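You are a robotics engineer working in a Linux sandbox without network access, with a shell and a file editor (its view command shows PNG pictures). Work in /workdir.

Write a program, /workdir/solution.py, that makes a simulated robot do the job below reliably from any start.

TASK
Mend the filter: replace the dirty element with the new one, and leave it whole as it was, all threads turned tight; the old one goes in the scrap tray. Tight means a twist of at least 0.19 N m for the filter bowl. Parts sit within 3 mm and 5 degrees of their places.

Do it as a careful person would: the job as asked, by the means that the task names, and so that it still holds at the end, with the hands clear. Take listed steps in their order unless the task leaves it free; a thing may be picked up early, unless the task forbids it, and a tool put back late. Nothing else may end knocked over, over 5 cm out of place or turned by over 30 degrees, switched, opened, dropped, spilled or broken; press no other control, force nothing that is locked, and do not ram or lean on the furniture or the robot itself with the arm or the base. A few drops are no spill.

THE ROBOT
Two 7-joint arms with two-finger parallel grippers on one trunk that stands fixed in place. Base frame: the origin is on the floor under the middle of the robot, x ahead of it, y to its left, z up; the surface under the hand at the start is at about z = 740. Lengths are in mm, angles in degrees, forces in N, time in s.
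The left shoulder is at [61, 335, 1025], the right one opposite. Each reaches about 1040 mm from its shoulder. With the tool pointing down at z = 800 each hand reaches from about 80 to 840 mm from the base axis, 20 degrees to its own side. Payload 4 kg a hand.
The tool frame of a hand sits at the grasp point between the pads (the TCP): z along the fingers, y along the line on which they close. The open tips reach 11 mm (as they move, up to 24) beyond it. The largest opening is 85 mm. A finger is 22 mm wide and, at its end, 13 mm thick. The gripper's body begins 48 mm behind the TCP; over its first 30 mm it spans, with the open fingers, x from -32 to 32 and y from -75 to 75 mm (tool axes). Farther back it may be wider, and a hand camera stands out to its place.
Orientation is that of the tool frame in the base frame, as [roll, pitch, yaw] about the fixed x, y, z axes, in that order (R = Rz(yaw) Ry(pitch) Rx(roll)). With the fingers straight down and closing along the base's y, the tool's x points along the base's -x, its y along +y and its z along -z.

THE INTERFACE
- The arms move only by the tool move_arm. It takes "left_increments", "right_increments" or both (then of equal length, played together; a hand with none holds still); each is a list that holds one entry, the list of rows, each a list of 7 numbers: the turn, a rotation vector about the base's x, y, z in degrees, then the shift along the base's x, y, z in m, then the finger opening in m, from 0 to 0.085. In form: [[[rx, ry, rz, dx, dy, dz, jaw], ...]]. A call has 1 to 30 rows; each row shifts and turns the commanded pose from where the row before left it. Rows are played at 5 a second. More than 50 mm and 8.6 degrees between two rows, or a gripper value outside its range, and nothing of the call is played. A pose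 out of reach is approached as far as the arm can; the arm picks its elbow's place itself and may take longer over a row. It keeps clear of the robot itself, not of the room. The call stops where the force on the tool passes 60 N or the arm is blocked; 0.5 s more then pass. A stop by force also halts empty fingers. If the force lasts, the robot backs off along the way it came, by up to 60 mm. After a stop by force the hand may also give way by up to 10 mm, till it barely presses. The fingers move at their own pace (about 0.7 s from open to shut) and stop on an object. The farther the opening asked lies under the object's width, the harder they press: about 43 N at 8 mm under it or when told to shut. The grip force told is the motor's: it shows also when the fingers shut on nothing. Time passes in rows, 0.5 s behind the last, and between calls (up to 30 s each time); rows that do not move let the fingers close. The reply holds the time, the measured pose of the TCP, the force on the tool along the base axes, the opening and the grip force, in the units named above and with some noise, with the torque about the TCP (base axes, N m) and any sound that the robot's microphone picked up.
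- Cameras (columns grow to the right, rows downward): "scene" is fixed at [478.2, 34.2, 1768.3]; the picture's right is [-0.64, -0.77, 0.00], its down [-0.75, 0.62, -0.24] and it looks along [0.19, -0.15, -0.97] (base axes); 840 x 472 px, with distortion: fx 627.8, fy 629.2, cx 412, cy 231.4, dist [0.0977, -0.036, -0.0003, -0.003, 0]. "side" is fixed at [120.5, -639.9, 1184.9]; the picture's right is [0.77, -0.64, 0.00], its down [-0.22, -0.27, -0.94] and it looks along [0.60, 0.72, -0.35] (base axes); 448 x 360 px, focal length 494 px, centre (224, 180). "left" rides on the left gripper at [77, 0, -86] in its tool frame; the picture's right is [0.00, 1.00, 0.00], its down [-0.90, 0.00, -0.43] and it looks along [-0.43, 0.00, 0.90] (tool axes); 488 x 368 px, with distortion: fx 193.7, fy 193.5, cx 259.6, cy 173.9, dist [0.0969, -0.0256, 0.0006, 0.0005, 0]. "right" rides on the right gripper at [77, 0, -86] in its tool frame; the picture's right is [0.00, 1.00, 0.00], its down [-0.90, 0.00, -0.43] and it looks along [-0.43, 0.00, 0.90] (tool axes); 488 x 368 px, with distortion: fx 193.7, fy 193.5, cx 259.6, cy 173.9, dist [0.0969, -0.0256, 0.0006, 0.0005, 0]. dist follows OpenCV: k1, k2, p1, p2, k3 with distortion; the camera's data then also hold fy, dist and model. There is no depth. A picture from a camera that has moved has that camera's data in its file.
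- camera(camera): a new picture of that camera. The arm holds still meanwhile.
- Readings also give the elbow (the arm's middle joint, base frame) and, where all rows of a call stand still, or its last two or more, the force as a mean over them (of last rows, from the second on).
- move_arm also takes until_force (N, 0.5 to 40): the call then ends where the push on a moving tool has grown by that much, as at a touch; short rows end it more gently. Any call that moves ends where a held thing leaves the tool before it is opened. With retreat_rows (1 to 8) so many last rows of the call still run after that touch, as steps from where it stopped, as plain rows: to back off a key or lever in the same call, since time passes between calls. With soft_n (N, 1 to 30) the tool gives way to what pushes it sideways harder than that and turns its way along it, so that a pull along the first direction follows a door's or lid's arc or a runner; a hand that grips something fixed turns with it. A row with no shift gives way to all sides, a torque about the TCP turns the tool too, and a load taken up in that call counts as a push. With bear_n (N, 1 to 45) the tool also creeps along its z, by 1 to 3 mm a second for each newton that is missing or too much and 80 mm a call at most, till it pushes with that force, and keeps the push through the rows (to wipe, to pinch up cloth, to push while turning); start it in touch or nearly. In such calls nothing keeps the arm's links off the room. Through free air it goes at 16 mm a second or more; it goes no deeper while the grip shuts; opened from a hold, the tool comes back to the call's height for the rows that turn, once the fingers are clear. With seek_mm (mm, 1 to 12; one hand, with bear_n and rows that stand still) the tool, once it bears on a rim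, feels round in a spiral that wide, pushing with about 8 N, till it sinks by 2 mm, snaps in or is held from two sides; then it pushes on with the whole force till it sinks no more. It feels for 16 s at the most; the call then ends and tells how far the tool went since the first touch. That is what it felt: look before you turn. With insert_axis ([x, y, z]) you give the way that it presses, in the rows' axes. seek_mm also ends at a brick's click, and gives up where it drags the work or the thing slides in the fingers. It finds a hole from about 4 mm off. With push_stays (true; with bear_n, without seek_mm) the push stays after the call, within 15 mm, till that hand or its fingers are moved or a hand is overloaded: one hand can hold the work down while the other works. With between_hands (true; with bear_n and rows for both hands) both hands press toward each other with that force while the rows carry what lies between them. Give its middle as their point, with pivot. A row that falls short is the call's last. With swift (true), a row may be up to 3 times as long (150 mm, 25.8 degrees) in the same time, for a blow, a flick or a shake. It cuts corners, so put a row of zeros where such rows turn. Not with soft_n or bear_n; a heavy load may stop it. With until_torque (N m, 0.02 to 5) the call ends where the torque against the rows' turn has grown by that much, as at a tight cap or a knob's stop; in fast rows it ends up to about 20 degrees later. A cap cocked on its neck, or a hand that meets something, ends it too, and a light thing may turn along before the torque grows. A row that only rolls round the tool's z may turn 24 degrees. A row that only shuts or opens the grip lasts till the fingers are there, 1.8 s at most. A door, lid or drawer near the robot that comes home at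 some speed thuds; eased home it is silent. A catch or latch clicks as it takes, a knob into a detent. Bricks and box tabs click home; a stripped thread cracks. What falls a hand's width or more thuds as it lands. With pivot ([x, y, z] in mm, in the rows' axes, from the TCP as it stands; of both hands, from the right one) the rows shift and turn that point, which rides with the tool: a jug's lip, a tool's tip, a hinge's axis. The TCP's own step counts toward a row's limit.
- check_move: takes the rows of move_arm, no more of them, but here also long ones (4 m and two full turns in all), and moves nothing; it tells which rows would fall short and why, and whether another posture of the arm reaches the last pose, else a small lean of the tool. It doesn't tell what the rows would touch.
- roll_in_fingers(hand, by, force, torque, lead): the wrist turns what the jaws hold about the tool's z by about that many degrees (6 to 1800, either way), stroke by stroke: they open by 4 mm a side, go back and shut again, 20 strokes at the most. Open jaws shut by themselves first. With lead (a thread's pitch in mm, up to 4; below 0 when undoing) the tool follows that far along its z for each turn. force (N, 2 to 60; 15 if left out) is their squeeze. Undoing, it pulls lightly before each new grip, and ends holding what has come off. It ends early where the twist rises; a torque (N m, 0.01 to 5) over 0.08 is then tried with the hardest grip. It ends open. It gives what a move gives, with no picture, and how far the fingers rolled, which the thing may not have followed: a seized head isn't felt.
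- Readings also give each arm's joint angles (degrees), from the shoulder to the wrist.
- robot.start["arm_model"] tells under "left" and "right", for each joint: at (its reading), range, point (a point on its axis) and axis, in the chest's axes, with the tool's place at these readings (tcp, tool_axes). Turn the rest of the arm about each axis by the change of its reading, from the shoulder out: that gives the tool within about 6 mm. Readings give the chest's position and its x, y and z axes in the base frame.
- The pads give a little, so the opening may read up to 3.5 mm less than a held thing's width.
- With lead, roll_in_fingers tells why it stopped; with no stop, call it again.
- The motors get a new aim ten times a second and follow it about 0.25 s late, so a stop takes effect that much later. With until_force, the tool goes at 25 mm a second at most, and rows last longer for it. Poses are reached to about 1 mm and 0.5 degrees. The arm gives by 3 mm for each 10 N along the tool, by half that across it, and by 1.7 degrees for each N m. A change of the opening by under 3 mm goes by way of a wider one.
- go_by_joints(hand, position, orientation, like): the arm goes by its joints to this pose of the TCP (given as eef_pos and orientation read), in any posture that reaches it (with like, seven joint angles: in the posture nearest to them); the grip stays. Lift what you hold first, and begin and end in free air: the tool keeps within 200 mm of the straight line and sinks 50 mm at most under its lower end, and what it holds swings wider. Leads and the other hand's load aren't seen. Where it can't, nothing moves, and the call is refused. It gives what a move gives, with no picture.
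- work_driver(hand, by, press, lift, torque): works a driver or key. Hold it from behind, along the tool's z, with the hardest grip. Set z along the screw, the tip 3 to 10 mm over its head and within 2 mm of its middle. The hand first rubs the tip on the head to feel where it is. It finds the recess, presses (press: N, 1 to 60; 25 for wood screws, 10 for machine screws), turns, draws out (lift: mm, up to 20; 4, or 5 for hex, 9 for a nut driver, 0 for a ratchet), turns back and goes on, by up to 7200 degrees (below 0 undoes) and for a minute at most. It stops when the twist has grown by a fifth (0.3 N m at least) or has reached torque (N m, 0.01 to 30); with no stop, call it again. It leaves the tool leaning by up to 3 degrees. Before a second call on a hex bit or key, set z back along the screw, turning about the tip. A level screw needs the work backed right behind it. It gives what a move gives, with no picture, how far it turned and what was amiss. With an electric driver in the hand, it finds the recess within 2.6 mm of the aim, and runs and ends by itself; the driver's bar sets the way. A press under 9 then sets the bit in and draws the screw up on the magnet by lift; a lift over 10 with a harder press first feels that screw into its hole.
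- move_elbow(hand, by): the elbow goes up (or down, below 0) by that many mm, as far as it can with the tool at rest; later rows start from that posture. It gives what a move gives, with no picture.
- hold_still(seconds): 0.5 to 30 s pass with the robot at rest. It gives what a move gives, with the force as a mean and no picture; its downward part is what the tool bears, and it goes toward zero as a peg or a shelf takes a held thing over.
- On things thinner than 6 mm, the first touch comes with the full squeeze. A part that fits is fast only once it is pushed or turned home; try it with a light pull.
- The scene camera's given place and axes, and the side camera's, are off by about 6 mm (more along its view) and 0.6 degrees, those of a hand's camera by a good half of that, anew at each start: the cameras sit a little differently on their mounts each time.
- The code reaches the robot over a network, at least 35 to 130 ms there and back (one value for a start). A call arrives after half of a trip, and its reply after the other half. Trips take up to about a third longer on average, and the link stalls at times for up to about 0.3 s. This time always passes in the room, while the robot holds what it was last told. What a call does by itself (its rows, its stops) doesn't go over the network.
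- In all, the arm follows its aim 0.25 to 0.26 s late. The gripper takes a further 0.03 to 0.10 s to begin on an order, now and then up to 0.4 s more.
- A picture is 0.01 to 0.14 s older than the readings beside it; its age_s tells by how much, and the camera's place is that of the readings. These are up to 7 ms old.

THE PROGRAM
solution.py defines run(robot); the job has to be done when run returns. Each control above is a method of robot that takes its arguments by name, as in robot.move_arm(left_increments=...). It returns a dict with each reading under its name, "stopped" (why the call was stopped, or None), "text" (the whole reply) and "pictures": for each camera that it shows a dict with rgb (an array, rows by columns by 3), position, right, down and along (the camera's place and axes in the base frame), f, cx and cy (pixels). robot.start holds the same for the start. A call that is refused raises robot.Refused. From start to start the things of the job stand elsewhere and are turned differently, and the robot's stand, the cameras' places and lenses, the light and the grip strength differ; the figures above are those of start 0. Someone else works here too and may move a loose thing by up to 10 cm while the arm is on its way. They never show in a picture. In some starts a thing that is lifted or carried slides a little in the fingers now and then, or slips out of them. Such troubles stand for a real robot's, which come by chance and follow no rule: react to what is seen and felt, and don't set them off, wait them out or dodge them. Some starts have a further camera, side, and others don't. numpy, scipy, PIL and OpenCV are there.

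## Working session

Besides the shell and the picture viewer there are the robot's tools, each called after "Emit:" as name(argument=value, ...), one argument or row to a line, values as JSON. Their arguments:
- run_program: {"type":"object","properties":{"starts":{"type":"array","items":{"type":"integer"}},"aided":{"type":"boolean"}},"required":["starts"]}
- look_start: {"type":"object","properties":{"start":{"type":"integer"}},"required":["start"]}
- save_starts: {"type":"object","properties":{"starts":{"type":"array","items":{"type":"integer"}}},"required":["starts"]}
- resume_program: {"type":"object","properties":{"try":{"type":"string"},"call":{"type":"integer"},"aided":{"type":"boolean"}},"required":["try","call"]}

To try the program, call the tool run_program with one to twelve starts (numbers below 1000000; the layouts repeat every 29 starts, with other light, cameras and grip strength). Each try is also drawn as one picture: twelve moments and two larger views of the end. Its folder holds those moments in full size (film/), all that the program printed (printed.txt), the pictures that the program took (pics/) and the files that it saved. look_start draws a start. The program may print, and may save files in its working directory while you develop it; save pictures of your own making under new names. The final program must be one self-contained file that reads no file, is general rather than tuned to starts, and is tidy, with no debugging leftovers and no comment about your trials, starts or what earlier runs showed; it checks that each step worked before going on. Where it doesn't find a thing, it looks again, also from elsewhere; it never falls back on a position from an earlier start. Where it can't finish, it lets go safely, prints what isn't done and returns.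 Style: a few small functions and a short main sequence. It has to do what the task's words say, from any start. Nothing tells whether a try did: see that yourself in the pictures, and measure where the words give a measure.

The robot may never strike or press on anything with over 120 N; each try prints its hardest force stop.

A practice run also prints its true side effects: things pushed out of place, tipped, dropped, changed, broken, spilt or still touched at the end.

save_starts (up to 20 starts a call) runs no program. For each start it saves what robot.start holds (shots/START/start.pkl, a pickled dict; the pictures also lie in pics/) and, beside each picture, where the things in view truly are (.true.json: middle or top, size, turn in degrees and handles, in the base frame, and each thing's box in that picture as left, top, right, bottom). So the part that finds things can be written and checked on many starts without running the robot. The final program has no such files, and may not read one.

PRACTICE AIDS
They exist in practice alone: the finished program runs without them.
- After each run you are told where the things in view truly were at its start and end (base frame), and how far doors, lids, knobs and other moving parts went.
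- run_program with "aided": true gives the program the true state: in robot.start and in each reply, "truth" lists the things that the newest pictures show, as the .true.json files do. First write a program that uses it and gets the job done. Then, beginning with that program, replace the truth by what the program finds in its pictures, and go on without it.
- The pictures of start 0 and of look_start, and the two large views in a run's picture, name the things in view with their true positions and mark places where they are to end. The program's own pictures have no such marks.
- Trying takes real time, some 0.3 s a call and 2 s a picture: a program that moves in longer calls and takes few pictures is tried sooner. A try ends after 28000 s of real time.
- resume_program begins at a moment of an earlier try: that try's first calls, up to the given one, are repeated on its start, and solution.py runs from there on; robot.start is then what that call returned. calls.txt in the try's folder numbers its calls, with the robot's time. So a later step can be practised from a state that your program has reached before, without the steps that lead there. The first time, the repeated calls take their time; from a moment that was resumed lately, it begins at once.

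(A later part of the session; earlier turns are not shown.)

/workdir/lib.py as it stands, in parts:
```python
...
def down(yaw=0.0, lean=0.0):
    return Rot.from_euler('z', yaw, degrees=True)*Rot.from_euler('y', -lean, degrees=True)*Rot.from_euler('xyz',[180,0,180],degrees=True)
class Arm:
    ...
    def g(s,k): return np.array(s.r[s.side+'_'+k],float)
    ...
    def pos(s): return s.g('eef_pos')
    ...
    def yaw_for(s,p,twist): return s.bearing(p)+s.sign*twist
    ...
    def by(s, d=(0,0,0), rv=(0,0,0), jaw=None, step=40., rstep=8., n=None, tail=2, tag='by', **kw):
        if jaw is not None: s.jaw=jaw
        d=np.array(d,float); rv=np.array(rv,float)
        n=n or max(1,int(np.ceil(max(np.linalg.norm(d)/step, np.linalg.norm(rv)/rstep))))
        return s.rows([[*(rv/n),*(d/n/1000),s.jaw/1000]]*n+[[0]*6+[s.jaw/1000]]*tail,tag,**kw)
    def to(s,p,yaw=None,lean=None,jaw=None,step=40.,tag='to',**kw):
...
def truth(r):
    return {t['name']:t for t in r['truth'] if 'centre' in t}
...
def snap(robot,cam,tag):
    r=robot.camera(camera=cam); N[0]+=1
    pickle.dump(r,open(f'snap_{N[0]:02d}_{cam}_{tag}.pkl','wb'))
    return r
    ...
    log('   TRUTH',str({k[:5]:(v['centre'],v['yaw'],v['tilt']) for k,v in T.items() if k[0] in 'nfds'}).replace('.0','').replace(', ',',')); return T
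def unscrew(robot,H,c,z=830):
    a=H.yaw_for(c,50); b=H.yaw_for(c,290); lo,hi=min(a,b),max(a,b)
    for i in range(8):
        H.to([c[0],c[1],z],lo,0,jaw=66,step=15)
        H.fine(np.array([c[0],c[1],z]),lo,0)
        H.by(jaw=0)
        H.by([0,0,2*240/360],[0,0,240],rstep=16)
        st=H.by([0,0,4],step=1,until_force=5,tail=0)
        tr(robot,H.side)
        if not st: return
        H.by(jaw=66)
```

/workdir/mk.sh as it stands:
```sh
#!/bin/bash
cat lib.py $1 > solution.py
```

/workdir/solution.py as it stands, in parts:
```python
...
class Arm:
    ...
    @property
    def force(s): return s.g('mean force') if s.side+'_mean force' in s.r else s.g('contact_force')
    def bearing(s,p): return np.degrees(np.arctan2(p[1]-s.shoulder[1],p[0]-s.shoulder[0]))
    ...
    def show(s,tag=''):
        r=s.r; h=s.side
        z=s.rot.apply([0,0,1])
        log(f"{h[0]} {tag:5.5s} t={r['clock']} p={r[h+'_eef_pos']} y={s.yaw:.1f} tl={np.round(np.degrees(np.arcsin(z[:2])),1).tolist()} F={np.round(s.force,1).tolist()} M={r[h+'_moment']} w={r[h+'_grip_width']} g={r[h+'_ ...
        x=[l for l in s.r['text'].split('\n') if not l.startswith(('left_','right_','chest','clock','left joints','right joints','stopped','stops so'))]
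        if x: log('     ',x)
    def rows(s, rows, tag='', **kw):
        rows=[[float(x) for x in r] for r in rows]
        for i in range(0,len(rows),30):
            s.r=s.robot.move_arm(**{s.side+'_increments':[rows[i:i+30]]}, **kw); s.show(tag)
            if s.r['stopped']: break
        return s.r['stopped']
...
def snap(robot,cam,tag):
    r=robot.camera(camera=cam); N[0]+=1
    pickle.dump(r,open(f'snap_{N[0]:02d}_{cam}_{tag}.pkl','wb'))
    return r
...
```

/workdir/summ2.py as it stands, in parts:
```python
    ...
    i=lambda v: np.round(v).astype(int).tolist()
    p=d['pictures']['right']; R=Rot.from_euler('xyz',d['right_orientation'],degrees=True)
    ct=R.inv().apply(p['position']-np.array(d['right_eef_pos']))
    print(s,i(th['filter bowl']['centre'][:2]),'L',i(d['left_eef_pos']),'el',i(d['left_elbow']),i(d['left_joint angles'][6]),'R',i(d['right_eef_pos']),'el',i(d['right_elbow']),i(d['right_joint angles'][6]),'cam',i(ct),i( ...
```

```bash
cd /workdir; python3 - <<'E'
s=open('lib.py').read()
s=s[:s.index('def unscrew')]
open('lib.py','w').write(s)
E
cat > e8.py <<'E'
def P(*a): return np.array(a,float)
def reach(H,p,yaw,lean):
    return 735-np.linalg.norm(np.array(p)-down(yaw,lean).apply([0,0,310])-H.shoulder)
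def lean_for(H,pts,twist=35):
    for lean in (0,15,25,35,45):
        if all(reach(H,p,H.yaw_for(p,twist),lean)>12 for p in pts): return lean
def park(H):
    H.r=H.robot.hold_still(seconds=0.5)
    if H.pos[2]<950: H.to([*(H.pos[:2]-[60,0]),960])
    p=[270,H.sign*300,1080]; H.to(p,H.yaw_for(p,80),0)
def held(robot,H,name,tag):
    r=snap(robot,H.side,tag); T=truth(r)
    t=T.get(name)
    print(f"  {tag}: w={H.g('grip_width')} g={H.g('grasp_force')}",(np.round(t['centre']-H.pos).tolist(),t['tilt']) if t else None,(H.r['stopped'] or '')[:60])
    return H.g('grip_width')>20 and 'left the tool' not in (H.r['stopped'] or '')
def see(robot,H,name,guess,top,yaw,lean,tag):
    for i in range(3):
        H.to(P(guess[0],guess[1],top)-down(yaw,lean).apply([0,0,45]),yaw,lean,jaw=85)
        T=truth(snap(robot,H.side,tag))
        if name not in T: T=truth(snap(robot,'scene',tag))
        p=P(*T[name]['centre'])
        if np.linalg.norm(p[:2]-guess[:2])<10: return p
        print('  MOVED',name,guess,'->',p,T[name]['tilt']); guess=p
def run(robot):
    T=truth(robot.start)
    c=P(*T['filter bowl']['centre']); t=P(*T['scrap tray']['centre'])
    R=Arm(robot,'right'); L=Arm(robot,'left')
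    park(L); park(R)
    T=truth(snap(robot,'scene','parked')); n=P(*T['new element']['centre'])
    snap(robot,'left','parked'); snap(robot,'right','parked')
    H,O=(L,R) if c[1]>0 else (R,L)
    C=lambda z:P(c[0],c[1],z)
    y0=H.yaw_for(c,50)
    H.to(C(960)-down(y0,15).apply([0,0,0]),y0,25); snap(robot,H.side,'high')
    see(robot,H,'filter bowl',c,867,y0,lean_for(H,[C(912)]),'knob')
    H.to(C(895),y0,0)
    lo,hi=sorted([H.yaw_for(c,50),H.yaw_for(c,275)])
    H.to(C(830),y0,0,jaw=70,step=15)
    for i in range(8):
        H.to(C(830),lo,0,jaw=66)
        H.by(jaw=0)
        if i==0: held(robot,H,'filter bowl','bowl_grip')
        H.by([0,0,2*225/360],[0,0,225],rstep=16)
        st=H.by([0,0,4],step=1,until_force=5,tail=0)
        if not st: break
        H.by(jaw=66)
    print('strokes',i+1, 'grip',H.g('grasp_force'))
    H.to(H.pos,y0,0)
    H.by([0,0,62],step=10)
    if not held(robot,H,'filter bowl','bowl_up'): return
    cands=[c[:2]+P(-100,120*H.sign),c[:2]+P(-130,0),c[:2]+P(-100,-120*H.sign)]
    b=next(q for q in cands if np.linalg.norm(q-n[:2])>110)
    yb=H.yaw_for(b,50)
    H.to([*b,H.pos[2]],yb,0)
    if not held(robot,H,'filter bowl','bowl_carried'): return
    H.by([0,0,800-H.pos[2]],step=15); H.by([0,0,-30],step=3,until_force=4,tail=0)
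    if not held(robot,H,'filter bowl','bowl_down'): return
    H.by(jaw=85); H.by([0,0,95],step=25)
    # dirty
    D=H
    if lean_for(H,[C(880),P(t[0],t[1],860)]) in (None,35,45): D=O; park(H)
    ln=lean_for(D,[C(880),P(t[0],t[1],860)]); yd=D.yaw_for(c,35)
    D.to([*D.pos[:2],max(D.pos[2],900)])
    see(robot,D,'dirty element',c,842,yd,ln,'dirty')
    D.to(C(828),yd,ln,jaw=55,step=15); D.by(jaw=0)
    held(robot,D,'dirty element','dirty_grip')
    D.by([0,0,45],step=10)
    if not held(robot,D,'dirty element','dirty_up'): return
    D.to([t[0],t[1],873],D.yaw_for(t,35),ln)
    if not held(robot,D,'dirty element','dirty_carried'): return
    t2=P(*truth(snap(robot,'scene','tray'))['scrap tray']['centre'])
    if np.linalg.norm(t2-t)>3: print('  MOVED tray',t,t2); t=t2; D.to([t[0],t[1],873])
    D.by([0,0,-65],step=20); D.by([0,0,-30],step=3,until_force=4,tail=0); D.by(jaw=55); D.by([0,0,90],step=25)
    snap(robot,D.side,'in_tray')
    # new
    n=P(*truth(snap(robot,'scene','before_new')).get('new element',{'centre':n})['centre'])
    E=H
    if lean_for(H,[C(875),P(n[0],n[1],870)]) in (None,35,45): E=O
    if D is not E: park(D)
    ln=lean_for(E,[C(875),P(n[0],n[1],870)])
    rad=np.degrees(np.arctan2(n[1]-c[1],n[0]-c[0]))
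    tw=35
    if np.linalg.norm(n[:2]-c[:2])<125 and ln==0:
        tw=min(range(35,215,5),key=lambda w:abs((E.yaw_for(n,w)-rad+90)%180-90))
    yn=E.yaw_for(n,tw)
    E.to([n[0],n[1],880],yn,ln)
    n=see(robot,E,'new element',n,802,yn,ln,'new')
    E.to([n[0],n[1],788],yn,ln,jaw=55,step=15); E.by(jaw=0)
    held(robot,E,'new element','new_grip')
    E.by([0,0,82],step=15)
    if not held(robot,E,'new element','new_up'): return
    E.to(C(870),E.yaw_for(c,35),ln)
    if not held(robot,E,'new element','new_carried'): return
    E.by([0,0,-50],step=4,until_force=4,tail=0)
    if E.pos[2]>832: E.by(n=4,tail=0,bear_n=8,seek_mm=7,insert_axis=[0,0,-1])
    if not held(robot,E,'new element','new_in'): return
    E.by(jaw=55); E.by([0,0,60]); snap(robot,E.side,'seated')
    if E is not H: park(E); H.to([*H.pos[:2],950])
    H.to([*b,900],yb,0)
    b=see(robot,H,'filter bowl',P(*b,783),827,yb,0,'bowl_table')[:2]
    H.to([*b,788],yb,0,jaw=75,step=15); H.by(jaw=0)
    held(robot,H,'filter bowl','bowl_grip2')
    H.by([0,0,108],step=15)
    if not held(robot,H,'filter bowl','bowl_up2'): return
    H.to(C(896),y0,0)
    if not held(robot,H,'filter bowl','bowl_carried2'): return
    H.by([0,0,-70],step=4,until_force=4,tail=0)
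    if H.pos[2]>836: H.by(n=4,tail=0,bear_n=8,seek_mm=7)
    if not held(robot,H,'filter bowl','bowl_on'): return
    for i in range(8):
        H.by(jaw=66); H.to(C(830),hi,0); H.by(jaw=0)
        if H.by([0,0,0],[0,0,-225],rstep=12,tail=0,bear_n=5,until_torque=0.15): break
    print('strokes',i+1,H.yaw-hi,end=' ')
    for i in range(7):
        H.by([0,0,0],[0,0,-3],n=2); print('%.2f/%s'%(H.g('moment')[2],truth(robot.camera(camera=H.side))['filter bowl']['yaw']),end=' ')
        if H.g('moment')[2]>0.5: break
    H.by(jaw=75); H.by([0,0,62]); park(H); snap(robot,'scene','end')
E
./mk.sh e8.py
```

```text
(no output)
```

Emit:
run_program(
  starts=[0,3,14,16],
  aided=true,
)

```text
start 0: the program ran to its end; ended at 286 s after 149 calls; force stops 0; side effects: none; picture: runs/010_start0/film.png
truly, at the start (base frame, mm): new element middle [577.0, -261.0, 771.0], turned -91.0 degrees; filter bowl middle [685.0, -40.0, 824.0], turned -90.0 degrees; dirty element middle [685.0, -40.0, 811.0], turned -90.0 degrees; scrap tray top [695.0, 200.0, 744.0], turned -90.0 degrees; scrap tray middle [695.0, 200.0, 757.0], turned -90.0 degrees
truly, at the end (base frame, mm): new element middle [685.0, -40.0, 811.0], turned -75.0 degrees; filter bowl middle [685.0, -40.0, 824.0], turned -45.0 degrees; dirty element middle [696.0, 200.0, 775.0], turned -72.0 degrees; scrap tray top [695.0, 200.0, 744.0], turned -90.0 degrees
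  bowl_grip: w=51.6 g=42.2 ([0.0, -1.0, -6.0], 0) 
strokes 5 grip 42.7
  bowl_up: w=51.9 g=42.3 ([-1.0, 0.0, -2.0], 0) 
  bowl_carried: w=51.9 g=42.0 ([0.0, 1.0, -2.0], 0) 
  bowl_down: w=51.9 g=42.4 ([0.0, -0.0, -2.0], 0) stopped in row 7 (right hand): the force on the tool changed
  dirty_grip: w=31.0 g=43.3 ([0.0, -0.0, -17.0], 0) 
  dirty_up: w=31.0 g=42.6 ([0.0, 0.0, -17.0], 0) 
  dirty_carried: w=31.0 g=42.9 ([0.0, -0.0, -17.0], 0) 
  new_grip: w=30.9 g=42.0 ([-2.0, 0.0, -18.0], 0) 
  new_up: w=30.9 g=42.2 ([-2.0, 0.0, -17.0], 0) 
  new_carried: w=30.9 g=42.3 ([-1.0, -0.0, -17.0], 0) 
  new_in: w=30.9 g=42.1 ([-1.0, 0.0, -17.0], 0) stopped in row 13 (right hand): the force on the tool change
  MOVED filter bowl [555. -40. 783.] -> [545.  46. 783.] 0
  bowl_grip2: w=51.7 g=42.4 ([-0.0, 0.0, -3.0], 0) 
  bowl_up2: w=51.7 g=42.6 ([-1.0, -0.0, -3.0], 0) 
  bowl_carried2: w=51.7 g=42.4 ([-1.0, 1.0, -3.0], 0) 
  bowl_on: w=51.7 g=42.7 ([-1.0, 0.0, -3.0], 0) stopped in row 18 (right hand): the force on the tool change
strokes 5 -174.50309220102525 0.22/-30.0 0.28/-33.0 0.28/-36.0 0.36/-39.0 0.31/-42.0 0.31/-45.0 1.11/-45.0

start 3: the program ran to its end; ended at 356 s after 159 calls; force stops 0; side effects: none; picture: runs/010_start3/film.png
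truly, at the start (base frame, mm): new element middle [537.0, 145.0, 771.0], turned -43.0 degrees; filter bowl middle [535.0, 60.0, 824.0], turned -90.0 degrees; dirty element middle [535.0, 60.0, 811.0], turned -90.0 degrees; scrap tray top [545.0, 300.0, 744.0], turned -90.0 degrees; scrap tray middle [545.0, 300.0, 757.0], turned -90.0 degrees
truly, at the end (base frame, mm): new element middle [535.0, 60.0, 811.0], turned -130.0 degrees; filter bowl middle [535.0, 60.0, 825.0], turned -34.0 degrees; dirty element middle [548.0, 298.0, 775.0], turned -73.0 degrees; scrap tray top [545.0, 300.0, 744.0], turned -90.0 degrees; scrap tray middle [545.0, 300.0, 757.0], turned -90.0 degrees; blue vee block middle [415.0, -560.0, 755.0], turned -84.0 degrees
  bowl_grip: w=51.8 g=22.6 ([1.0, 0.0, -6.0], 0) 
strokes 5 grip 22.2
  bowl_up: w=50.3 g=21.1 ([-0.0, -1.0, -3.0], 2) 
  bowl_carried: w=50.3 g=20.3 ([0.0, 0.0, -3.0], 2) 
  bowl_down: w=50.3 g=21.3 ([-0.0, -1.0, -3.0], 2) stopped in row 6 (left hand): the force on the tool changed 
  dirty_grip: w=31.0 g=22.7 ([1.0, -0.0, -16.0], 0) 
  dirty_up: w=31.0 g=23.1 ([1.0, 0.0, -16.0], 0) 
  dirty_carried: w=30.0 g=22.5 ([0.0, 1.0, -17.0], 0) 
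  new_grip: w=30.0 g=23.1 ([-1.0, -0.0, -18.0], 0) 
  new_up: w=30.0 g=22.6 ([-0.0, -0.0, -19.0], 0) 
  new_carried: w=30.0 g=23.3 ([-0.0, 0.0, -20.0], 1) 
  new_in: w=30.0 g=22.3 ([-1.0, 0.0, -20.0], 1) stopped in row 13 (left hand): the force on the tool changed
  bowl_grip2: w=50.2 g=22.3 ([-0.0, 0.0, -6.0], 0) 
  bowl_up2: w=50.2 g=22.7 ([-0.0, 0.0, -6.0], 0) 
  bowl_carried2: w=50.2 g=22.6 ([0.0, 0.0, -6.0], 0) 
  bowl_on: w=50.8 g=23.1 ([-0.0, 1.0, -10.0], 0) 
strokes 8 -33.471351061572705 0.03/-16.0 0.07/-19.0 0.10/-22.0 0.05/-25.0 0.10/-28.0 0.10/-31.0 0.02/-34.0

start 14: the program ran to its end; ended at 39 s after 24 calls; force stops 0; side effects: none; picture: runs/010_start14/film.png
truly, at the start (base frame, mm): new element middle [654.0, 87.0, 771.0], turned -14.0 degrees; filter bowl middle [685.0, 10.0, 824.0], turned -90.0 degrees; dirty element middle [685.0, 10.0, 811.0], turned -90.0 degrees; scrap tray top [695.0, 250.0, 744.0], turned -90.0 degrees; scrap tray middle [695.0, 250.0, 757.0], turned -90.0 degrees
truly, at the end (base frame, mm): new element middle [654.0, 87.0, 771.0], turned -14.0 degrees; filter bowl middle [685.0, 10.0, 824.0], turned -90.0 degrees; dirty element middle [685.0, 10.0, 811.0], turned -90.0 degrees; scrap tray top [695.0, 250.0, 744.0], turned -90.0 degrees; scrap tray middle [695.0, 250.0, 757.0], turned -90.0 degrees; leaflet middle [933.0, -14.0, 873.0], turned -92.0 degrees
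  bowl_grip: w=52.0 g=40.0 ([0.0, 0.0, -6.0], 0) 
strokes 1 grip 39.4
  bowl_up: w=51.9 g=39.2 ([-1.0, 0.0, -7.0], 0) stopped in row 9 (left hand): the arm was blocked; the comma
  bowl_carried: w=0.0 g=23.7 ([99.0, 3.0, -7.0], 0) stopped in row 5 (left hand): the held thing left the tool;

start 16: the program ran to its end; ended at 79 s after 37 calls; force stops 0; side effects: af bowl is still touched; picture: runs/010_start16/film.png
truly, at the start (base frame, mm): new element middle [733.0, -169.0, 771.0], turned -83.0 degrees; filter bowl middle [685.0, 10.0, 824.0], turned -90.0 degrees; dirty element middle [685.0, 10.0, 811.0], turned -90.0 degrees; scrap tray top [695.0, 250.0, 744.0], turned -90.0 degrees; scrap tray middle [695.0, 250.0, 757.0], turned -90.0 degrees; blue vee block middle [565.0, -610.0, 755.0], turned -84.0 degrees; blue vee block middle [565.0, -710.0, 755.0], turned -99.0 degrees
truly, at the end (base frame, mm): new element middle [733.0, -169.0, 771.0], turned -83.0 degrees; filter bowl middle [685.0, 10.0, 826.0], turned -105.0 degrees; dirty element middle [685.0, 10.0, 811.0], turned -90.0 degrees; scrap tray top [695.0, 250.0, 744.0], turned -90.0 degrees; scrap tray middle [695.0, 250.0, 757.0], turned -90.0 degrees; leaflet middle [929.0, -26.0, 873.0], turned -83.0 degrees
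  bowl_grip: w=52.1 g=23.0 ([-1.0, -0.0, -6.0], 0) 
strokes 3 grip 22.6
  bowl_up: w=52.5 g=23.1 ([-0.0, 0.0, -6.0], 0) stopped in row 9 (left hand): the arm was blocked; the comma
  bowl_carried: w=3.6 g=10.0 ([35.0, 12.0, -12.0], 0) stopped in row 3 (left hand): the held thing left the tool;
```

```bash
cd /workdir; grep -v TRUTH runs/010_start14/log.txt | sed -n '8,17p' | cut -c1-250; echo; grep -v TRUTH runs/010_start3/log.txt | tail -62 | head -50| grep -v " to  " | cut -c1-220
```

```text
l by    t=19.9 p=[684.9,9.9,829.7] y=22.2 tl=[-0.0,0.0] F=[0.6,-0.3,0.1] M=[-0.01,-0.02,-0.26] w=52.0 g=40.0 j7=122 el=198 
l by    t=24.7 p=[685.1,9.9,831.0] y=247.5 tl=[-0.1,-0.2] F=[0.0,-3.0,0.3] M=[0.05,0.03,-0.01] w=52.0 g=39.2 j7=-86 el=116 
l by    t=26.1 p=[685.1,9.9,831.0] y=247.5 tl=[-0.1,-0.2] F=[1.2,-2.7,-4.4] M=[-0.04,-0.08,0.02] w=52.0 g=39.4 j7=-86 el=116 
l to    t=32.7 p=[685.0,10.1,829.8] y=30.0 tl=[-0.1,-0.0] F=[-2.3,-1.9,-10.6] M=[-0.08,-0.14,0.33] w=52.0 g=38.7 j7=124 el=152 
l to    t=33.9 p=[685.0,10.1,829.7] y=22.9 tl=[-0.2,-0.1] F=[0.6,-3.3,-10.5] M=[-0.04,-0.08,0.33] w=52.0 g=39.3 j7=131 el=154 
l by    t=36.8 p=[685.6,9.9,830.6] y=22.2 tl=[-2.2,-0.2] F=[19.7,-13.4,-17.8] M=[-0.19,-0.07,-0.07] w=51.9 g=39.2 j7=132 el=155 stopped in row 9 (left hand): the arm was blocked; the commanded pose is now the measured one
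l to    t=38.5 p=[586.4,6.6,831.4] y=18.0 tl=[-0.3,1.0] F=[0.2,-1.5,-0.3] M=[0.12,0.0,0.02] w=0.0 g=23.7 j7=130 el=160 stopped in row 5 (left hand): the held thing left the tool; the commanded pose is now the measured one

l by    t=155.6 p=[532.9,59.8,830.7] y=5.1 tl=[0.4,-0.2] F=[0.2,0.1,-0.0] M=[-0.01,0.01,0.04] w=55.3 g=0.0 j7=151 el=168 
l by    t=157.0 p=[531.8,57.8,889.8] y=5.1 tl=[0.0,-0.3] F=[-0.2,-0.0,0.8] M=[-0.01,-0.01,0.02] w=55.3 g=0.0 j7=150 el=183 
l by    t=164.0 p=[406.2,62.5,789.5] y=11.2 tl=[-0.1,0.2] F=[0.1,-0.2,0.1] M=[0.01,0.02,-0.01] w=50.2 g=22.3 j7=140 el=155 
l by    t=166.7 p=[406.5,60.5,895.8] y=11.1 tl=[0.0,-0.0] F=[-0.2,-0.0,-0.0] M=[0.04,0.04,0.01] w=50.2 g=22.7 j7=137 el=197 
l by    t=172.5 p=[535.1,59.8,840.9] y=19.9 tl=[-0.1,0.2] F=[-0.2,-0.5,0.4] M=[-0.02,0.04,-0.01] w=50.2 g=23.1 j7=138 el=162 stopped in row 16 (left hand): the force on the tool changed by as much as was asked; the comma
l by    t=189.7 p=[535.1,59.3,839.9] y=20.8 tl=[0.3,1.0] F=[-1.0,-0.6,7.2] M=[-0.14,-0.06,0.06] w=50.8 g=23.1 j7=135 el=164 
      ['the left tool went since the first touch: [0.0, -0.3, -1.0]']
l by    t=192.0 p=[535.0,59.5,839.9] y=20.8 tl=[0.3,1.0] F=[-0.0,0.2,0.0] M=[-0.02,0.0,0.01] w=66.0 g=0.1 j7=135 el=161 
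l by    t=201.2 p=[532.5,54.4,827.9] y=244.8 tl=[-0.5,0.5] F=[-7.6,4.4,4.1] M=[0.17,0.13,-0.02] w=52.2 g=22.1 j7=-58 el=24 
l by    t=209.5 p=[533.5,59.2,826.6] y=20.4 tl=[-0.2,0.7] F=[-8.9,12.2,4.3] M=[0.11,-0.1,0.05] w=50.8 g=18.9 j7=130 el=186 
l by    t=211.5 p=[533.4,59.3,826.6] y=20.4 tl=[-0.2,0.7] F=[-0.3,0.3,-0.0] M=[-0.04,0.04,0.0] w=66.4 g=0.1 j7=130 el=188 
l by    t=220.7 p=[533.4,55.5,831.4] y=244.6 tl=[-1.0,0.6] F=[-13.2,8.7,7.9] M=[0.12,0.02,0.08] w=52.4 g=22.6 j7=-62 el=42 
l by    t=227.3 p=[535.4,60.0,830.0] y=19.8 tl=[-0.3,0.4] F=[-10.1,12.1,3.7] M=[0.22,-0.04,0.0] w=50.7 g=19.4 j7=126 el=208 
l by    t=229.1 p=[535.9,59.9,829.7] y=19.9 tl=[-0.3,0.4] F=[0.0,0.1,0.0] M=[-0.01,0.02,0.01] w=66.2 g=0.1 j7=126 el=206 
l by    t=238.5 p=[533.0,54.6,834.5] y=244.4 tl=[-1.6,0.6] F=[-12.6,6.1,7.0] M=[-0.07,-0.06,0.14] w=51.3 g=22.7 j7=-65 el=57 
l by    t=246.2 p=[538.0,60.7,832.9] y=19.5 tl=[-0.1,0.1] F=[-7.6,13.3,4.8] M=[0.52,0.09,-0.03] w=50.9 g=20.8 j7=123 el=222 
l by    t=248.0 p=[537.9,60.9,832.9] y=19.5 tl=[-0.0,0.1] F=[-0.1,0.1,0.1] M=[-0.02,0.0,0.01] w=65.8 g=0.1 j7=123 el=222 
l by    t=257.4 p=[532.7,53.6,833.0] y=245.0 tl=[-1.5,0.7] F=[-11.6,5.8,7.0] M=[0.12,-0.04,0.04] w=52.9 g=22.6 j7=-69 el=74 
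l by    t=265.7 p=[533.6,59.2,832.0] y=20.2 tl=[-0.5,-0.2] F=[-11.5,13.8,4.4] M=[0.26,0.06,0.08] w=50.9 g=18.7 j7=118 el=238 
l by    t=267.5 p=[533.7,59.2,831.9] y=20.3 tl=[-0.5,-0.2] F=[-0.0,-0.0,-0.2] M=[0.04,-0.01,0.01] w=66.1 g=0.0 j7=118 el=236 
l by    t=276.6 p=[532.1,52.4,832.7] y=244.7 tl=[-2.1,0.3] F=[-13.0,6.1,6.9] M=[-0.07,-0.04,0.19] w=51.3 g=22.2 j7=-71 el=83 
l by    t=283.7 p=[538.5,61.2,830.9] y=19.6 tl=[0.4,0.0] F=[-5.7,15.1,3.9] M=[0.42,0.01,-0.04] w=50.8 g=21.2 j7=116 el=249 
l by    t=285.5 p=[538.6,61.1,830.9] y=19.6 tl=[0.4,0.0] F=[-0.2,0.0,-0.1] M=[0.02,-0.03,0.03] w=66.2 g=0.0 j7=116 el=249 
l by    t=294.7 p=[532.0,52.3,833.4] y=245.0 tl=[-1.3,0.6] F=[-7.7,3.6,4.8] M=[0.05,-0.06,0.0] w=52.9 g=22.5 j7=-73 el=93 
l by    t=301.8 p=[535.3,60.2,832.2] y=20.1 tl=[0.5,-0.2] F=[-5.5,12.9,4.8] M=[0.18,-0.1,0.01] w=50.8 g=18.9 j7=114 el=256 
l by    t=304.0 p=[535.3,60.4,832.2] y=20.0 tl=[0.5,-0.2] F=[-0.1,0.1,-0.0] M=[-0.01,-0.01,-0.01] w=66.1 g=0.0 j7=114 el=254 
l by    t=313.1 p=[531.8,52.2,830.5] y=245.1 tl=[-1.0,0.6] F=[-7.0,3.5,3.7] M=[-0.03,0.04,0.03] w=52.1 g=23.1 j7=-75 el=105 
l by    t=321.5 p=[539.1,61.2,829.2] y=20.6 tl=[0.2,0.2] F=[0.0,13.3,4.7] M=[0.08,-0.15,-0.09] w=50.9 g=20.0 j7=112 el=260 
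l by    t=323.3 p=[539.0,61.4,829.2] y=20.5 tl=[0.2,0.2] F=[-0.0,0.2,-0.0] M=[-0.02,-0.01,-0.03] w=65.9 g=0.1 j7=112 el=260 
l by    t=332.4 p=[531.2,51.3,829.7] y=244.3 tl=[-0.8,0.9] F=[-3.8,2.0,2.2] M=[0.0,-0.06,0.06] w=50.4 g=22.8 j7=-76 el=106 
```

```bash
cd /workdir; grep -v TRUTH runs/010_start3/log.txt | grep -A7 "t=192.0" | cut -c1-220;  grep -v TRUTH runs/010_start3/log.txt | sed -n '6,20p'| cut -c1-170
```

```text
l by    t=192.0 p=[535.0,59.5,839.9] y=20.8 tl=[0.3,1.0] F=[-0.0,0.2,0.0] M=[-0.02,0.0,0.01] w=66.0 g=0.1 j7=135 el=161 
l to    t=198.6 p=[536.8,51.6,826.2] y=244.8 tl=[-0.2,-0.1] F=[-0.3,-0.3,-0.7] M=[-0.01,-0.01,-0.01] w=66.0 g=0.1 j7=-58 el=22 
l to    t=199.6 p=[537.1,51.8,826.7] y=244.7 tl=[-0.2,-0.1] F=[0.0,-0.1,0.2] M=[-0.01,-0.04,-0.02] w=66.0 g=0.1 j7=-58 el=22 
l by    t=201.2 p=[532.5,54.4,827.9] y=244.8 tl=[-0.5,0.5] F=[-7.6,4.4,4.1] M=[0.17,0.13,-0.02] w=52.2 g=22.1 j7=-58 el=24 
l by    t=209.5 p=[533.5,59.2,826.6] y=20.4 tl=[-0.2,0.7] F=[-8.9,12.2,4.3] M=[0.11,-0.1,0.05] w=50.8 g=18.9 j7=130 el=186 
l by    t=211.5 p=[533.4,59.3,826.6] y=20.4 tl=[-0.2,0.7] F=[-0.3,0.3,-0.0] M=[-0.04,0.04,0.0] w=66.4 g=0.1 j7=130 el=188 
l to    t=218.1 p=[539.8,52.7,829.2] y=244.3 tl=[-0.8,0.0] F=[-1.3,3.5,3.0] M=[-0.1,-0.06,-0.05] w=66.8 g=1.5 j7=-61 el=40 
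l to    t=219.1 p=[539.8,52.7,829.2] y=244.2 tl=[-0.8,0.0] F=[-1.7,3.5,2.3] M=[-0.14,-0.02,0.0] w=66.8 g=1.2 j7=-61 el=42 
l to    t=21.3 p=[535.5,60.7,894.2] y=19.9 tl=[-0.1,-0.0] F=[0.4,0.2,-0.2] M=[0.02,0.03,-0.02] w=85.2 g=0.0 j7=124 el=229 
l to    t=23.2 p=[534.2,62.9,829.8] y=19.9 tl=[-0.1,-0.0] F=[0.2,-0.2,-0.4] M=[0.01,0.03,0.0] w=70.6 g=0.0 j7=124 el=219 
l to    t=24.4 p=[534.4,60.7,829.6] y=19.9 tl=[-0.1,-0.0] F=[0.0,0.1,0.1] M=[0.01,0.01,0.01] w=66.5 g=0.1 j7=124 el=216 
l by    t=26.0 p=[534.2,59.7,830.0] y=19.8 tl=[0.4,-0.2] F=[0.5,-1.3,-0.0] M=[0.03,0.02,0.03] w=51.8 g=22.6 j7=124 el=218 
l by    t=30.4 p=[535.4,60.5,831.4] y=245.0 tl=[-0.4,-0.3] F=[-0.8,2.6,-0.3] M=[-0.03,0.0,-0.04] w=51.8 g=22.3 j7=-60 el=44 
l by    t=31.8 p=[535.4,60.5,831.4] y=245.0 tl=[-0.4,-0.3] F=[-1.2,3.2,-0.9] M=[0.0,-0.05,-0.09] w=51.8 g=23.0 j7=-60 el=44 stopped in row 4 (left hand): the force on the
l by    t=33.2 p=[535.6,58.6,831.3] y=245.0 tl=[-0.3,-0.2] F=[-0.4,0.4,-0.3] M=[-0.01,-0.05,0.03] w=66.3 g=0.1 j7=-61 el=44 
l to    t=39.8 p=[535.2,60.4,830.9] y=26.9 tl=[-0.0,0.1] F=[0.2,0.0,0.3] M=[0.03,-0.01,0.04] w=66.3 g=0.0 j7=124 el=188 
l to    t=41.0 p=[535.7,59.3,830.8] y=19.9 tl=[-0.0,0.1] F=[-0.0,-0.4,0.1] M=[0.01,-0.02,0.03] w=66.3 g=0.1 j7=130 el=193 
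l by    t=42.7 p=[535.2,59.9,831.0] y=19.9 tl=[-0.1,0.2] F=[-0.4,1.3,0.4] M=[0.01,-0.03,-0.02] w=51.7 g=22.7 j7=130 el=190 
l by    t=47.1 p=[534.9,59.7,832.4] y=245.4 tl=[0.1,0.0] F=[-3.6,3.4,0.1] M=[-0.15,-0.2,0.02] w=51.7 g=22.5 j7=-55 el=8 
l by    t=48.5 p=[534.8,59.7,832.4] y=244.9 tl=[0.2,0.0] F=[-0.7,0.0,-1.1] M=[-0.02,-0.01,0.04] w=51.7 g=22.7 j7=-54 el=7 stopped in row 4 (left hand): the force on the t
l by    t=50.0 p=[534.8,59.7,832.4] y=244.9 tl=[0.2,0.0] F=[-0.2,0.0,-0.2] M=[0.02,0.02,-0.02] w=66.4 g=0.1 j7=-54 el=7 
l to    t=56.5 p=[534.8,59.0,830.0] y=27.1 tl=[-0.0,-0.1] F=[1.6,0.7,0.1] M=[0.02,-0.02,-0.01] w=66.4 g=0.0 j7=136 el=136 
l to    t=57.7 p=[535.1,59.5,829.5] y=19.9 tl=[-0.1,-0.0] F=[-0.2,0.2,-0.0] M=[-0.01,0.04,0.0] w=66.4 g=0.1 j7=142 el=148 
```

```bash
cd /workdir; cat > lib.py <<'E'
import numpy as np, cv2, pickle
from scipy.spatial.transform import Rotation as Rot
LOG=open('log.txt','w',buffering=1)
def log(*a): print(*a,file=LOG)
class Trouble(Exception): pass
class Dropped(Trouble): pass
def down(yaw=0.0, lean=0.0):
    return Rot.from_euler('z', yaw, degrees=True)*Rot.from_euler('y', -lean, degrees=True)*Rot.from_euler('xyz',[180,0,180],degrees=True)
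class Arm:
    def __init__(s, robot, side):
        s.robot=robot; s.side=side; s.r=robot.start; s.jaw=85; s.sign=1 if side=='left' else -1
        s.shoulder=np.array([61,335*s.sign,1025.]); s.sync()
    def sync(s): s.aim=s.pos; s.aim_rot=s.rot
    def g(s,k): return np.array(s.r[s.side+'_'+k],float)
    @property
    def pos(s): return s.g('eef_pos')
    @property
    def rot(s): return Rot.from_euler('xyz', s.g('orientation'), degrees=True)
    @property
    def force(s): return s.g('mean force') if s.side+'_mean force' in s.r else s.g('contact_force')
    def bearing(s,p): return np.degrees(np.arctan2(p[1]-s.shoulder[1],p[0]-s.shoulder[0]))
    def yaw_for(s,p,twist): return s.bearing(p)+s.sign*twist
    @property
    def yaw(s):
        y=s.aim_rot.apply([0,1,0]); a=np.degrees(np.arctan2(-y[0],y[1]))
        guess=s.yaw_for(s.pos,180-s.g('joint angles')[6])
        return a+360*round((guess-a)/360)
    @property
    def lean(s):
        m=(Rot.from_euler('z',-s.yaw,degrees=True)*s.aim_rot).apply([0,0,1]); return np.degrees(np.arctan2(m[0],-m[2]))
    def show(s,tag=''):
        r=s.r; h=s.side
        log(f"{h[0]} {tag:5.5s} t={r['clock']} p={r[h+'_eef_pos']} e={np.round(s.pos-s.aim,1).tolist()} er={np.degrees((s.rot*s.aim_rot.inv()).magnitude()):.1f} y={s.yaw:.0f} F={np.round(s.force,1).tolist()} M={r[h+'_moment']} w={r[h+'_grip_width']} g={r[h+'_grasp_force']} j7={r[h+'_joint angles'][6]:.0f} el={r[h+'_elbow'][1]:.0f} {(r['stopped'] or '')[:70]}".replace(', ',','))
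        x=[l for l in s.r['text'].split('\n') if not l.startswith(('left_','right_','chest','clock','left joints','right joints','stopped','stops so'))]
        if x: log('     ',x)
    def rows(s, rows, tag='', **kw):
        rows=[[float(x) for x in r] for r in rows]
        for i in range(0,len(rows),30):
            s.r=s.robot.move_arm(**{s.side+'_increments':[rows[i:i+30]]}, **kw)
            for r in rows[i:i+30]:
                s.aim=s.aim+np.array(r[3:6])*1000; s.aim_rot=Rot.from_rotvec(r[:3],degrees=True)*s.aim_rot
            s.show(tag)
            if s.r['stopped'] or 'bear_n' in kw or 'soft_n' in kw: s.sync()
            if 'left the tool' in (s.r['stopped'] or ''): raise Dropped()
            if s.r['stopped']: break
        return s.r['stopped']
    def by(s, d=(0,0,0), turn=0, jaw=None, step=40., rstep=22.5, n=None, tail=2, tag='by', **kw):
        if jaw is not None: s.jaw=jaw
        d=np.array(d,float); rv=-s.aim_rot.apply([0,0,turn])
        n=n or max(1,int(np.ceil(max(np.linalg.norm(d)/step, abs(turn)/rstep))))
        return s.rows([[*(rv/n),*(d/n/1000),s.jaw/1000]]*n+[[0]*6+[s.jaw/1000]]*tail,tag,**kw)
    def to(s,p,yaw=None,lean=None,jaw=None,step=40.,tag='to',tol=2.5):
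        if jaw is not None: s.jaw=jaw
        yaw=s.yaw if yaw is None else yaw; lean=s.lean if lean is None else lean
        p=np.array(p,float)
        for k in range(4):
            y0,l0=s.yaw,s.lean
            d=p-s.aim
            n=int(max(1,np.ceil(np.linalg.norm(d)/step),np.ceil(np.hypot(yaw-y0,lean-l0)/7.5)))
            Rs=[s.aim_rot]+[down(y0+(yaw-y0)*k/n,l0+(lean-l0)*k/n) for k in range(1,n+1)]
            rows=[[*(b*a.inv()).as_rotvec(degrees=True),*(d/n/1000),s.jaw/1000] for a,b in zip(Rs,Rs[1:])]
            if s.rows(rows+[[0]*6+[s.jaw/1000]]*2,tag): raise Trouble(s.r['stopped'])
            e=s.pos-p; er=np.degrees((s.rot*s.aim_rot.inv()).magnitude())
            if np.linalg.norm(e[:2])<tol and abs(e[2])<2.5 and er<1.2: return
            s.aim=s.aim+e*(1 if np.linalg.norm(e)>2.5 else .5)
            if er>1.2: s.aim_rot=s.rot
def truth(r):
    return {t['name']:t for t in r['truth'] if 'centre' in t}
N=[0]
def snap(robot,cam,tag):
    r=robot.camera(camera=cam); N[0]+=1
    pickle.dump(r,open(f'snap_{N[0]:02d}_{cam}_{tag}.pkl','wb'))
    return r
E
python3 - <<'E'
s=open('/workdir/e8.py').read()
s=s.replace("    H.r=H.robot.hold_still(seconds=0.5)\n","")
s=s.replace("def run(robot):","""def run(robot):
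    R=Arm(robot,'right'); L=Arm(robot,'left')
    try: job(robot,L,R)
    except Trouble as e:
        H=max((L,R),key=lambda h:h.r['clock'])
        print('TROUBLE',repr(e),H.side,H.pos,H.r['text'].split('chest axes')[1][70:])
        for k in range(2):
            T=truth(snap(robot,H.side,'lost')); print({k:(v['centre'],v['tilt']) for k,v in T.items() if k[0] in 'ndf'}); robot.hold_still(seconds=2)
        snap(robot,'scene','lost')
        H.to([*H.pos[:2]-[40,0],900],lean=10,jaw=85); snap(robot,H.side,'lost')
        park(H); T=truth(snap(robot,'scene','lost')); print({k:(v['centre'],v['tilt']) for k,v in T.items() if k[0] in 'ndf'})
def feel(H,c,yaw):
    H.to([c[0],c[1],830],yaw,0,jaw=70,step=15); H.by(jaw=0,tail=1)
    y=H.rot.apply([0,1,0])[:2]; c=c[:2]+y*np.dot(H.pos[:2]-c[:2],y); H.by(jaw=68,tail=1); return c
def job(robot,L,R):""")
s=s.replace("    R=Arm(robot,'right'); L=Arm(robot,'left')\n    park(L)","    park(L)")
a=s.index("    H.to(C(830),y0,0,jaw=70,step=15)"); b=s.index("    if not held(robot,H,'filter bowl','bowl_up')")
s=s[:a]+"""    f=feel(H,c+P(2,-3,0),lo+(90 if H.sign>0 else 90)); f=feel(H,f,lo); print('felt',np.round(f-c[:2],2))
    for i in range(8):
        H.to(C(830),lo,0,tol=1); H.by(jaw=0,tail=1)
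        H.by([0,0,2*225/360],225,tail=1)
        z=H.pos[2]
        st=H.by([0,0,9],step=3,until_force=6,tail=0)
        if H.pos[2]-z>5: break
        H.by(jaw=66,tail=1); H.by(turn=-225,tail=0)
    print('strokes',i+1, 'grip',H.g('grasp_force'))
    H.by(turn=y0-H.yaw)
    H.to(C(903),step=12)
"""+s[b:]
s=s.replace("H.by([0,0,108],step=15)","H.by([0,0,115],step=15)").replace("H.to(C(896),y0,0)","H.to(C(903),y0,0,tol=1)")
s=s.replace("E.to(C(870),E.yaw_for(c,35),ln)","E.to(C(870),E.yaw_for(c,35),ln,tol=1)").replace("if E.pos[2]>832","if E.pos[2]>845")
a=s.index("    H.by([0,0,-70],step=4,until_force=4,tail=0)")
s=s[:a]+"""    H.by([0,0,-80],step=4,until_force=4,tail=0)
    if not held(robot,H,'filter bowl','bowl_on'): return
    H.by(jaw=68,tail=1); H.by(turn=hi-90-H.yaw); f=feel(H,c,hi-90)
    H.by(turn=90)
    tot=0
    for i in range(8):
        H.to(C(832),hi,0,tol=1); H.by(jaw=0,tail=1)
        if i==0: H.by([0,0,-8],step=2,until_force=4,tail=0); H.by([0,0,-1.5],tail=0)
        st=H.by([0,0,-2*225/360],-225,rstep=15,tail=0,until_torque=0.2); tot+=hi-H.yaw
        if st: break
        H.by(jaw=66,tail=1); H.by(turn=225,tail=0)
    print('strokes',i+1,'turned %.0f'%tot,end=' ')
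    for i in range(12):
        H.by(turn=-3,n=2); print('%.2f'%(H.g('moment')[2]),end=' ')
        if H.g('moment')[2]>0.5: break
    H.by(jaw=75); H.by([0,0,62]); park(H); snap(robot,'scene','end')
"""
s=s.replace("    held(robot,D,'dirty element','dirty_grip')\n","").replace("    held(robot,H,'filter bowl','bowl_grip2')\n","").replace("    snap(robot,'left','parked'); snap(robot,'right','parked')\n","")
s=s.replace("""    print(f"  {tag}: w={H.g('grip_width')} g={H.g('grasp_force')}",(np.round(t['centre']-H.pos).tolist(),t['tilt']) if t else None,(H.r['stopped'] or '')[:60])""",
"""    print(f"{tag}",*(np.round(t['centre']-H.pos).astype(int).tolist()+['t%d'%t['tilt']]) if t else '?',end='; ')""")
open('/workdir/e9.py','w').write(s)
E
./mk.sh e9.py
```

```text
(no output)
```

Emit:
run_program(
  starts=[14,16,3,10,11,21],
  aided=true,
)

```text
start 14: the program ran to its end; ended at 256 s after 143 calls; force stops 0; side effects: none; picture: runs/011_start14/film.png
truly, at the start (base frame, mm): new element middle [654.0, 87.0, 771.0], turned -14.0 degrees; filter bowl middle [685.0, 10.0, 824.0], turned -90.0 degrees; dirty element middle [685.0, 10.0, 811.0], turned -90.0 degrees; scrap tray top [695.0, 250.0, 744.0], turned -90.0 degrees; scrap tray middle [695.0, 250.0, 757.0], turned -90.0 degrees
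truly, at the end (base frame, mm): new element middle [685.0, 10.0, 811.0], turned -119.0 degrees; filter bowl middle [685.0, 10.0, 824.0], turned 91.0 degrees; dirty element middle [695.0, 251.0, 775.0], turned -70.0 degrees; scrap tray top [695.0, 250.0, 744.0], turned -90.0 degrees
felt [-0.11 -0.28]
strokes 5 grip 39.5
bowl_up -1 0 -1 t0; bowl_carried 0 0 -2 t0; bowl_down -1 0 -1 t0; dirty_up -1 0 -16 t0; dirty_carried 0 0 -16 t0; new_grip 0 0 -19 t0; new_up 0 0 -19 t0; new_carried 1 0 -18 t0; new_in 0 0 -19 t0; bowl_up2 0 0 -4 t0; bowl_carried2 0 0 -4 t0; bowl_on 0 0 -4 t0; strokes 5 turned 1070 0.33 0.36 0.32 0.35 0.97

start 16: the program ran to its end; ended at 284 s after 154 calls; force stops 0; side effects: none; picture: runs/011_start16/film.png
truly, at the start (base frame, mm): new element middle [733.0, -169.0, 771.0], turned -83.0 degrees; filter bowl middle [685.0, 10.0, 824.0], turned -90.0 degrees; dirty element middle [685.0, 10.0, 811.0], turned -90.0 degrees; scrap tray top [695.0, 250.0, 744.0], turned -90.0 degrees; scrap tray middle [695.0, 250.0, 757.0], turned -90.0 degrees; blue vee block middle [565.0, -610.0, 755.0], turned -84.0 degrees; blue vee block middle [565.0, -710.0, 755.0], turned -99.0 degrees
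truly, at the end (base frame, mm): new element middle [685.0, 10.0, 811.0], turned -68.0 degrees; filter bowl middle [685.0, 10.0, 824.0], turned 94.0 degrees; dirty element middle [694.0, 251.0, 775.0], turned -70.0 degrees; scrap tray top [695.0, 250.0, 744.0], turned -90.0 degrees
felt [ 0.16 -0.19]
strokes 5 grip 22.7
bowl_up 0 0 -2 t0; bowl_carried 0 0 -1 t0; bowl_down -1 0 -1 t0; dirty_up 1 0 -18 t0; dirty_carried 1 0 -18 t0; new_grip 2 0 -17 t0; new_up 2 -1 -17 t0; new_carried 2 0 -17 t0; new_in 2 0 -17 t0; bowl_up2 0 0 -6 t0; bowl_carried2 0 0 -5 t0; bowl_on 0 0 -5 t0; strokes 5 turned 1071 0.33 0.30 0.36 0.61

start 3: the program ran to its end; ended at 256 s after 150 calls; force stops 0; side effects: none; picture: runs/011_start3/film.png
truly, at the start (base frame, mm): new element middle [537.0, 145.0, 771.0], turned -43.0 degrees; filter bowl middle [535.0, 60.0, 824.0], turned -90.0 degrees; dirty element middle [535.0, 60.0, 811.0], turned -90.0 degrees; scrap tray top [545.0, 300.0, 744.0], turned -90.0 degrees; scrap tray middle [545.0, 300.0, 757.0], turned -90.0 degrees
truly, at the end (base frame, mm): new element middle [535.0, 60.0, 811.0], turned -130.0 degrees; filter bowl middle [535.0, 60.0, 824.0], turned 92.0 degrees; dirty element middle [546.0, 300.0, 775.0], turned -71.0 degrees; scrap tray top [545.0, 300.0, 744.0], turned -90.0 degrees; scrap tray middle [545.0, 300.0, 757.0], turned -90.0 degrees; blue vee block middle [415.0, -560.0, 755.0], turned -84.0 degrees
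felt [ 0.29 -0.21]
strokes 5 grip 22.4
bowl_up 0 0 -2 t0; bowl_carried 0 0 -3 t0; bowl_down 0 0 -2 t0; dirty_up 1 0 -21 t2; dirty_carried 0 0 -22 t2; new_grip 0 0 -16 t0; new_up 0 0 -17 t0; new_carried -1 0 -17 t0; new_in 0 0 -17 t0; bowl_up2 -1 0 -6 t0; bowl_carried2 -1 0 -6 t0; bowl_on 0 0 -5 t0; strokes 5 turned 1072 0.32 0.34 0.34 0.52

start 10: the program ran to its end; ended at 278 s after 156 calls; force stops 0; side effects: none; picture: runs/011_start10/film.png
truly, at the start (base frame, mm): new element middle [430.0, -280.0, 771.0], turned -153.0 degrees; filter bowl middle [535.0, -40.0, 824.0], turned -90.0 degrees; dirty element middle [535.0, -40.0, 811.0], turned -90.0 degrees; scrap tray top [545.0, 200.0, 744.0], turned -90.0 degrees; scrap tray middle [545.0, 200.0, 757.0], turned -90.0 degrees
truly, at the end (base frame, mm): new element middle [535.0, -41.0, 811.0], turned -130.0 degrees; filter bowl middle [535.0, -40.0, 824.0], turned -59.0 degrees; dirty element middle [546.0, 200.0, 775.0], turned -73.0 degrees; scrap tray top [545.0, 200.0, 744.0], turned -90.0 degrees; scrap tray middle [545.0, 200.0, 757.0], turned -90.0 degrees
felt [ 0.12 -0.18]
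strokes 5 grip 26.7
bowl_up -1 0 -2 t0; bowl_carried 0 0 -1 t0; bowl_down 0 0 -1 t0; dirty_up -1 0 -18 t0; dirty_carried -1 0 -17 t0; new_grip 0 0 -17 t0; new_up 0 0 -17 t0; new_carried 0 0 -17 t0; new_in 0 0 -17 t0; bowl_up2 0 0 -5 t0; bowl_carried2 -1 0 -4 t0; bowl_on -1 0 -4 t0; strokes 5 turned 1084 0.29 0.31 0.31 0.34 0.44 0.18 0.18 0.55

start 11: the program ran to its end; ended at 111 s after 61 calls; force stops 0; side effects: none; picture: runs/011_start11/film.png
truly, at the start (base frame, mm): new element middle [422.0, -52.0, 771.0], turned -158.0 degrees; filter bowl middle [585.0, 10.0, 824.0], turned -90.0 degrees; dirty element middle [585.0, 10.0, 811.0], turned -90.0 degrees; scrap tray top [595.0, 250.0, 744.0], turned -90.0 degrees; scrap tray middle [595.0, 250.0, 757.0], turned -90.0 degrees; leaflet middle [875.0, 149.0, 873.0], turned -87.0 degrees
truly, at the end (base frame, mm): new element middle [422.0, -52.0, 771.0], turned -158.0 degrees; filter bowl middle [585.0, 10.0, 828.0], turned 91.0 degrees; dirty element middle [585.0, 10.0, 811.0], turned -90.0 degrees; scrap tray top [595.0, 250.0, 744.0], turned -90.0 degrees
felt [-0.03 -0.12]
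strokes 5 grip 25.4
TROUBLE Trouble('stopped in row 8 (left hand): the arm was blocked; the commanded pose is now the measured one') left [585.2   9.8 840.2] .0]]
stops so far: 1
stopped in row 8 (left hand): the arm was blocked; the commanded pose is now the measured one
{'new element': ([422.0, -52.0, 771.0], 0), 'filter bowl': ([585.0, 10.0, 828.0], 0), 'dirty element': ([585.0, 10.0, 811.0], 0)}
{'new element': ([422.0, -52.0, 771.0], 0), 'filter bowl': ([585.0, 10.0, 828.0], 0), 'dirty element': ([585.0, 10.0, 811.0], 0)}
{'new element': ([422.0, -52.0, 771.0], 0), 'filter bowl': ([585.0, 10.0, 828.0], 0), 'dirty element': ([585.0, 10.0, 811.0], 0)}

start 21: the program ran to its end; ended at 255 s after 145 calls; force stops 0; side effects: none; picture: runs/011_start21/film.png
truly, at the start (base frame, mm): new element middle [532.0, -238.0, 771.0], turned -124.0 degrees; filter bowl middle [535.0, -40.0, 824.0], turned -90.0 degrees; dirty element middle [535.0, -40.0, 811.0], turned -90.0 degrees; scrap tray top [545.0, 200.0, 744.0], turned -90.0 degrees; scrap tray middle [545.0, 200.0, 757.0], turned -90.0 degrees; leaflet middle [758.0, -175.0, 873.0], turned -80.0 degrees
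truly, at the end (base frame, mm): new element middle [535.0, -40.0, 811.0], turned -104.0 degrees; filter bowl middle [535.0, -40.0, 824.0], turned -47.0 degrees; dirty element middle [545.0, 199.0, 775.0], turned -74.0 degrees; scrap tray top [545.0, 200.0, 744.0], turned -90.0 degrees; scrap tray middle [545.0, 200.0, 757.0], turned -90.0 degrees
felt [ 0.16 -0.32]
strokes 5 grip 27.4
bowl_up 0 0 -1 t0; bowl_carried 0 0 -1 t0; bowl_down 0 0 0 t0; dirty_up 0 0 -18 t0; dirty_carried 0 0 -17 t0; new_grip -1 1 -17 t0; new_up 0 0 -17 t0; new_carried 0 0 -17 t0; new_in 0 0 -17 t0; bowl_up2 0 0 -4 t0; bowl_carried2 -1 0 -4 t0; bowl_on 0 0 -4 t0; strokes 5 turned 1068 0.31 0.31 0.32 0.32 0.45 0.33 0.22 0.16 0.42 0.72
```

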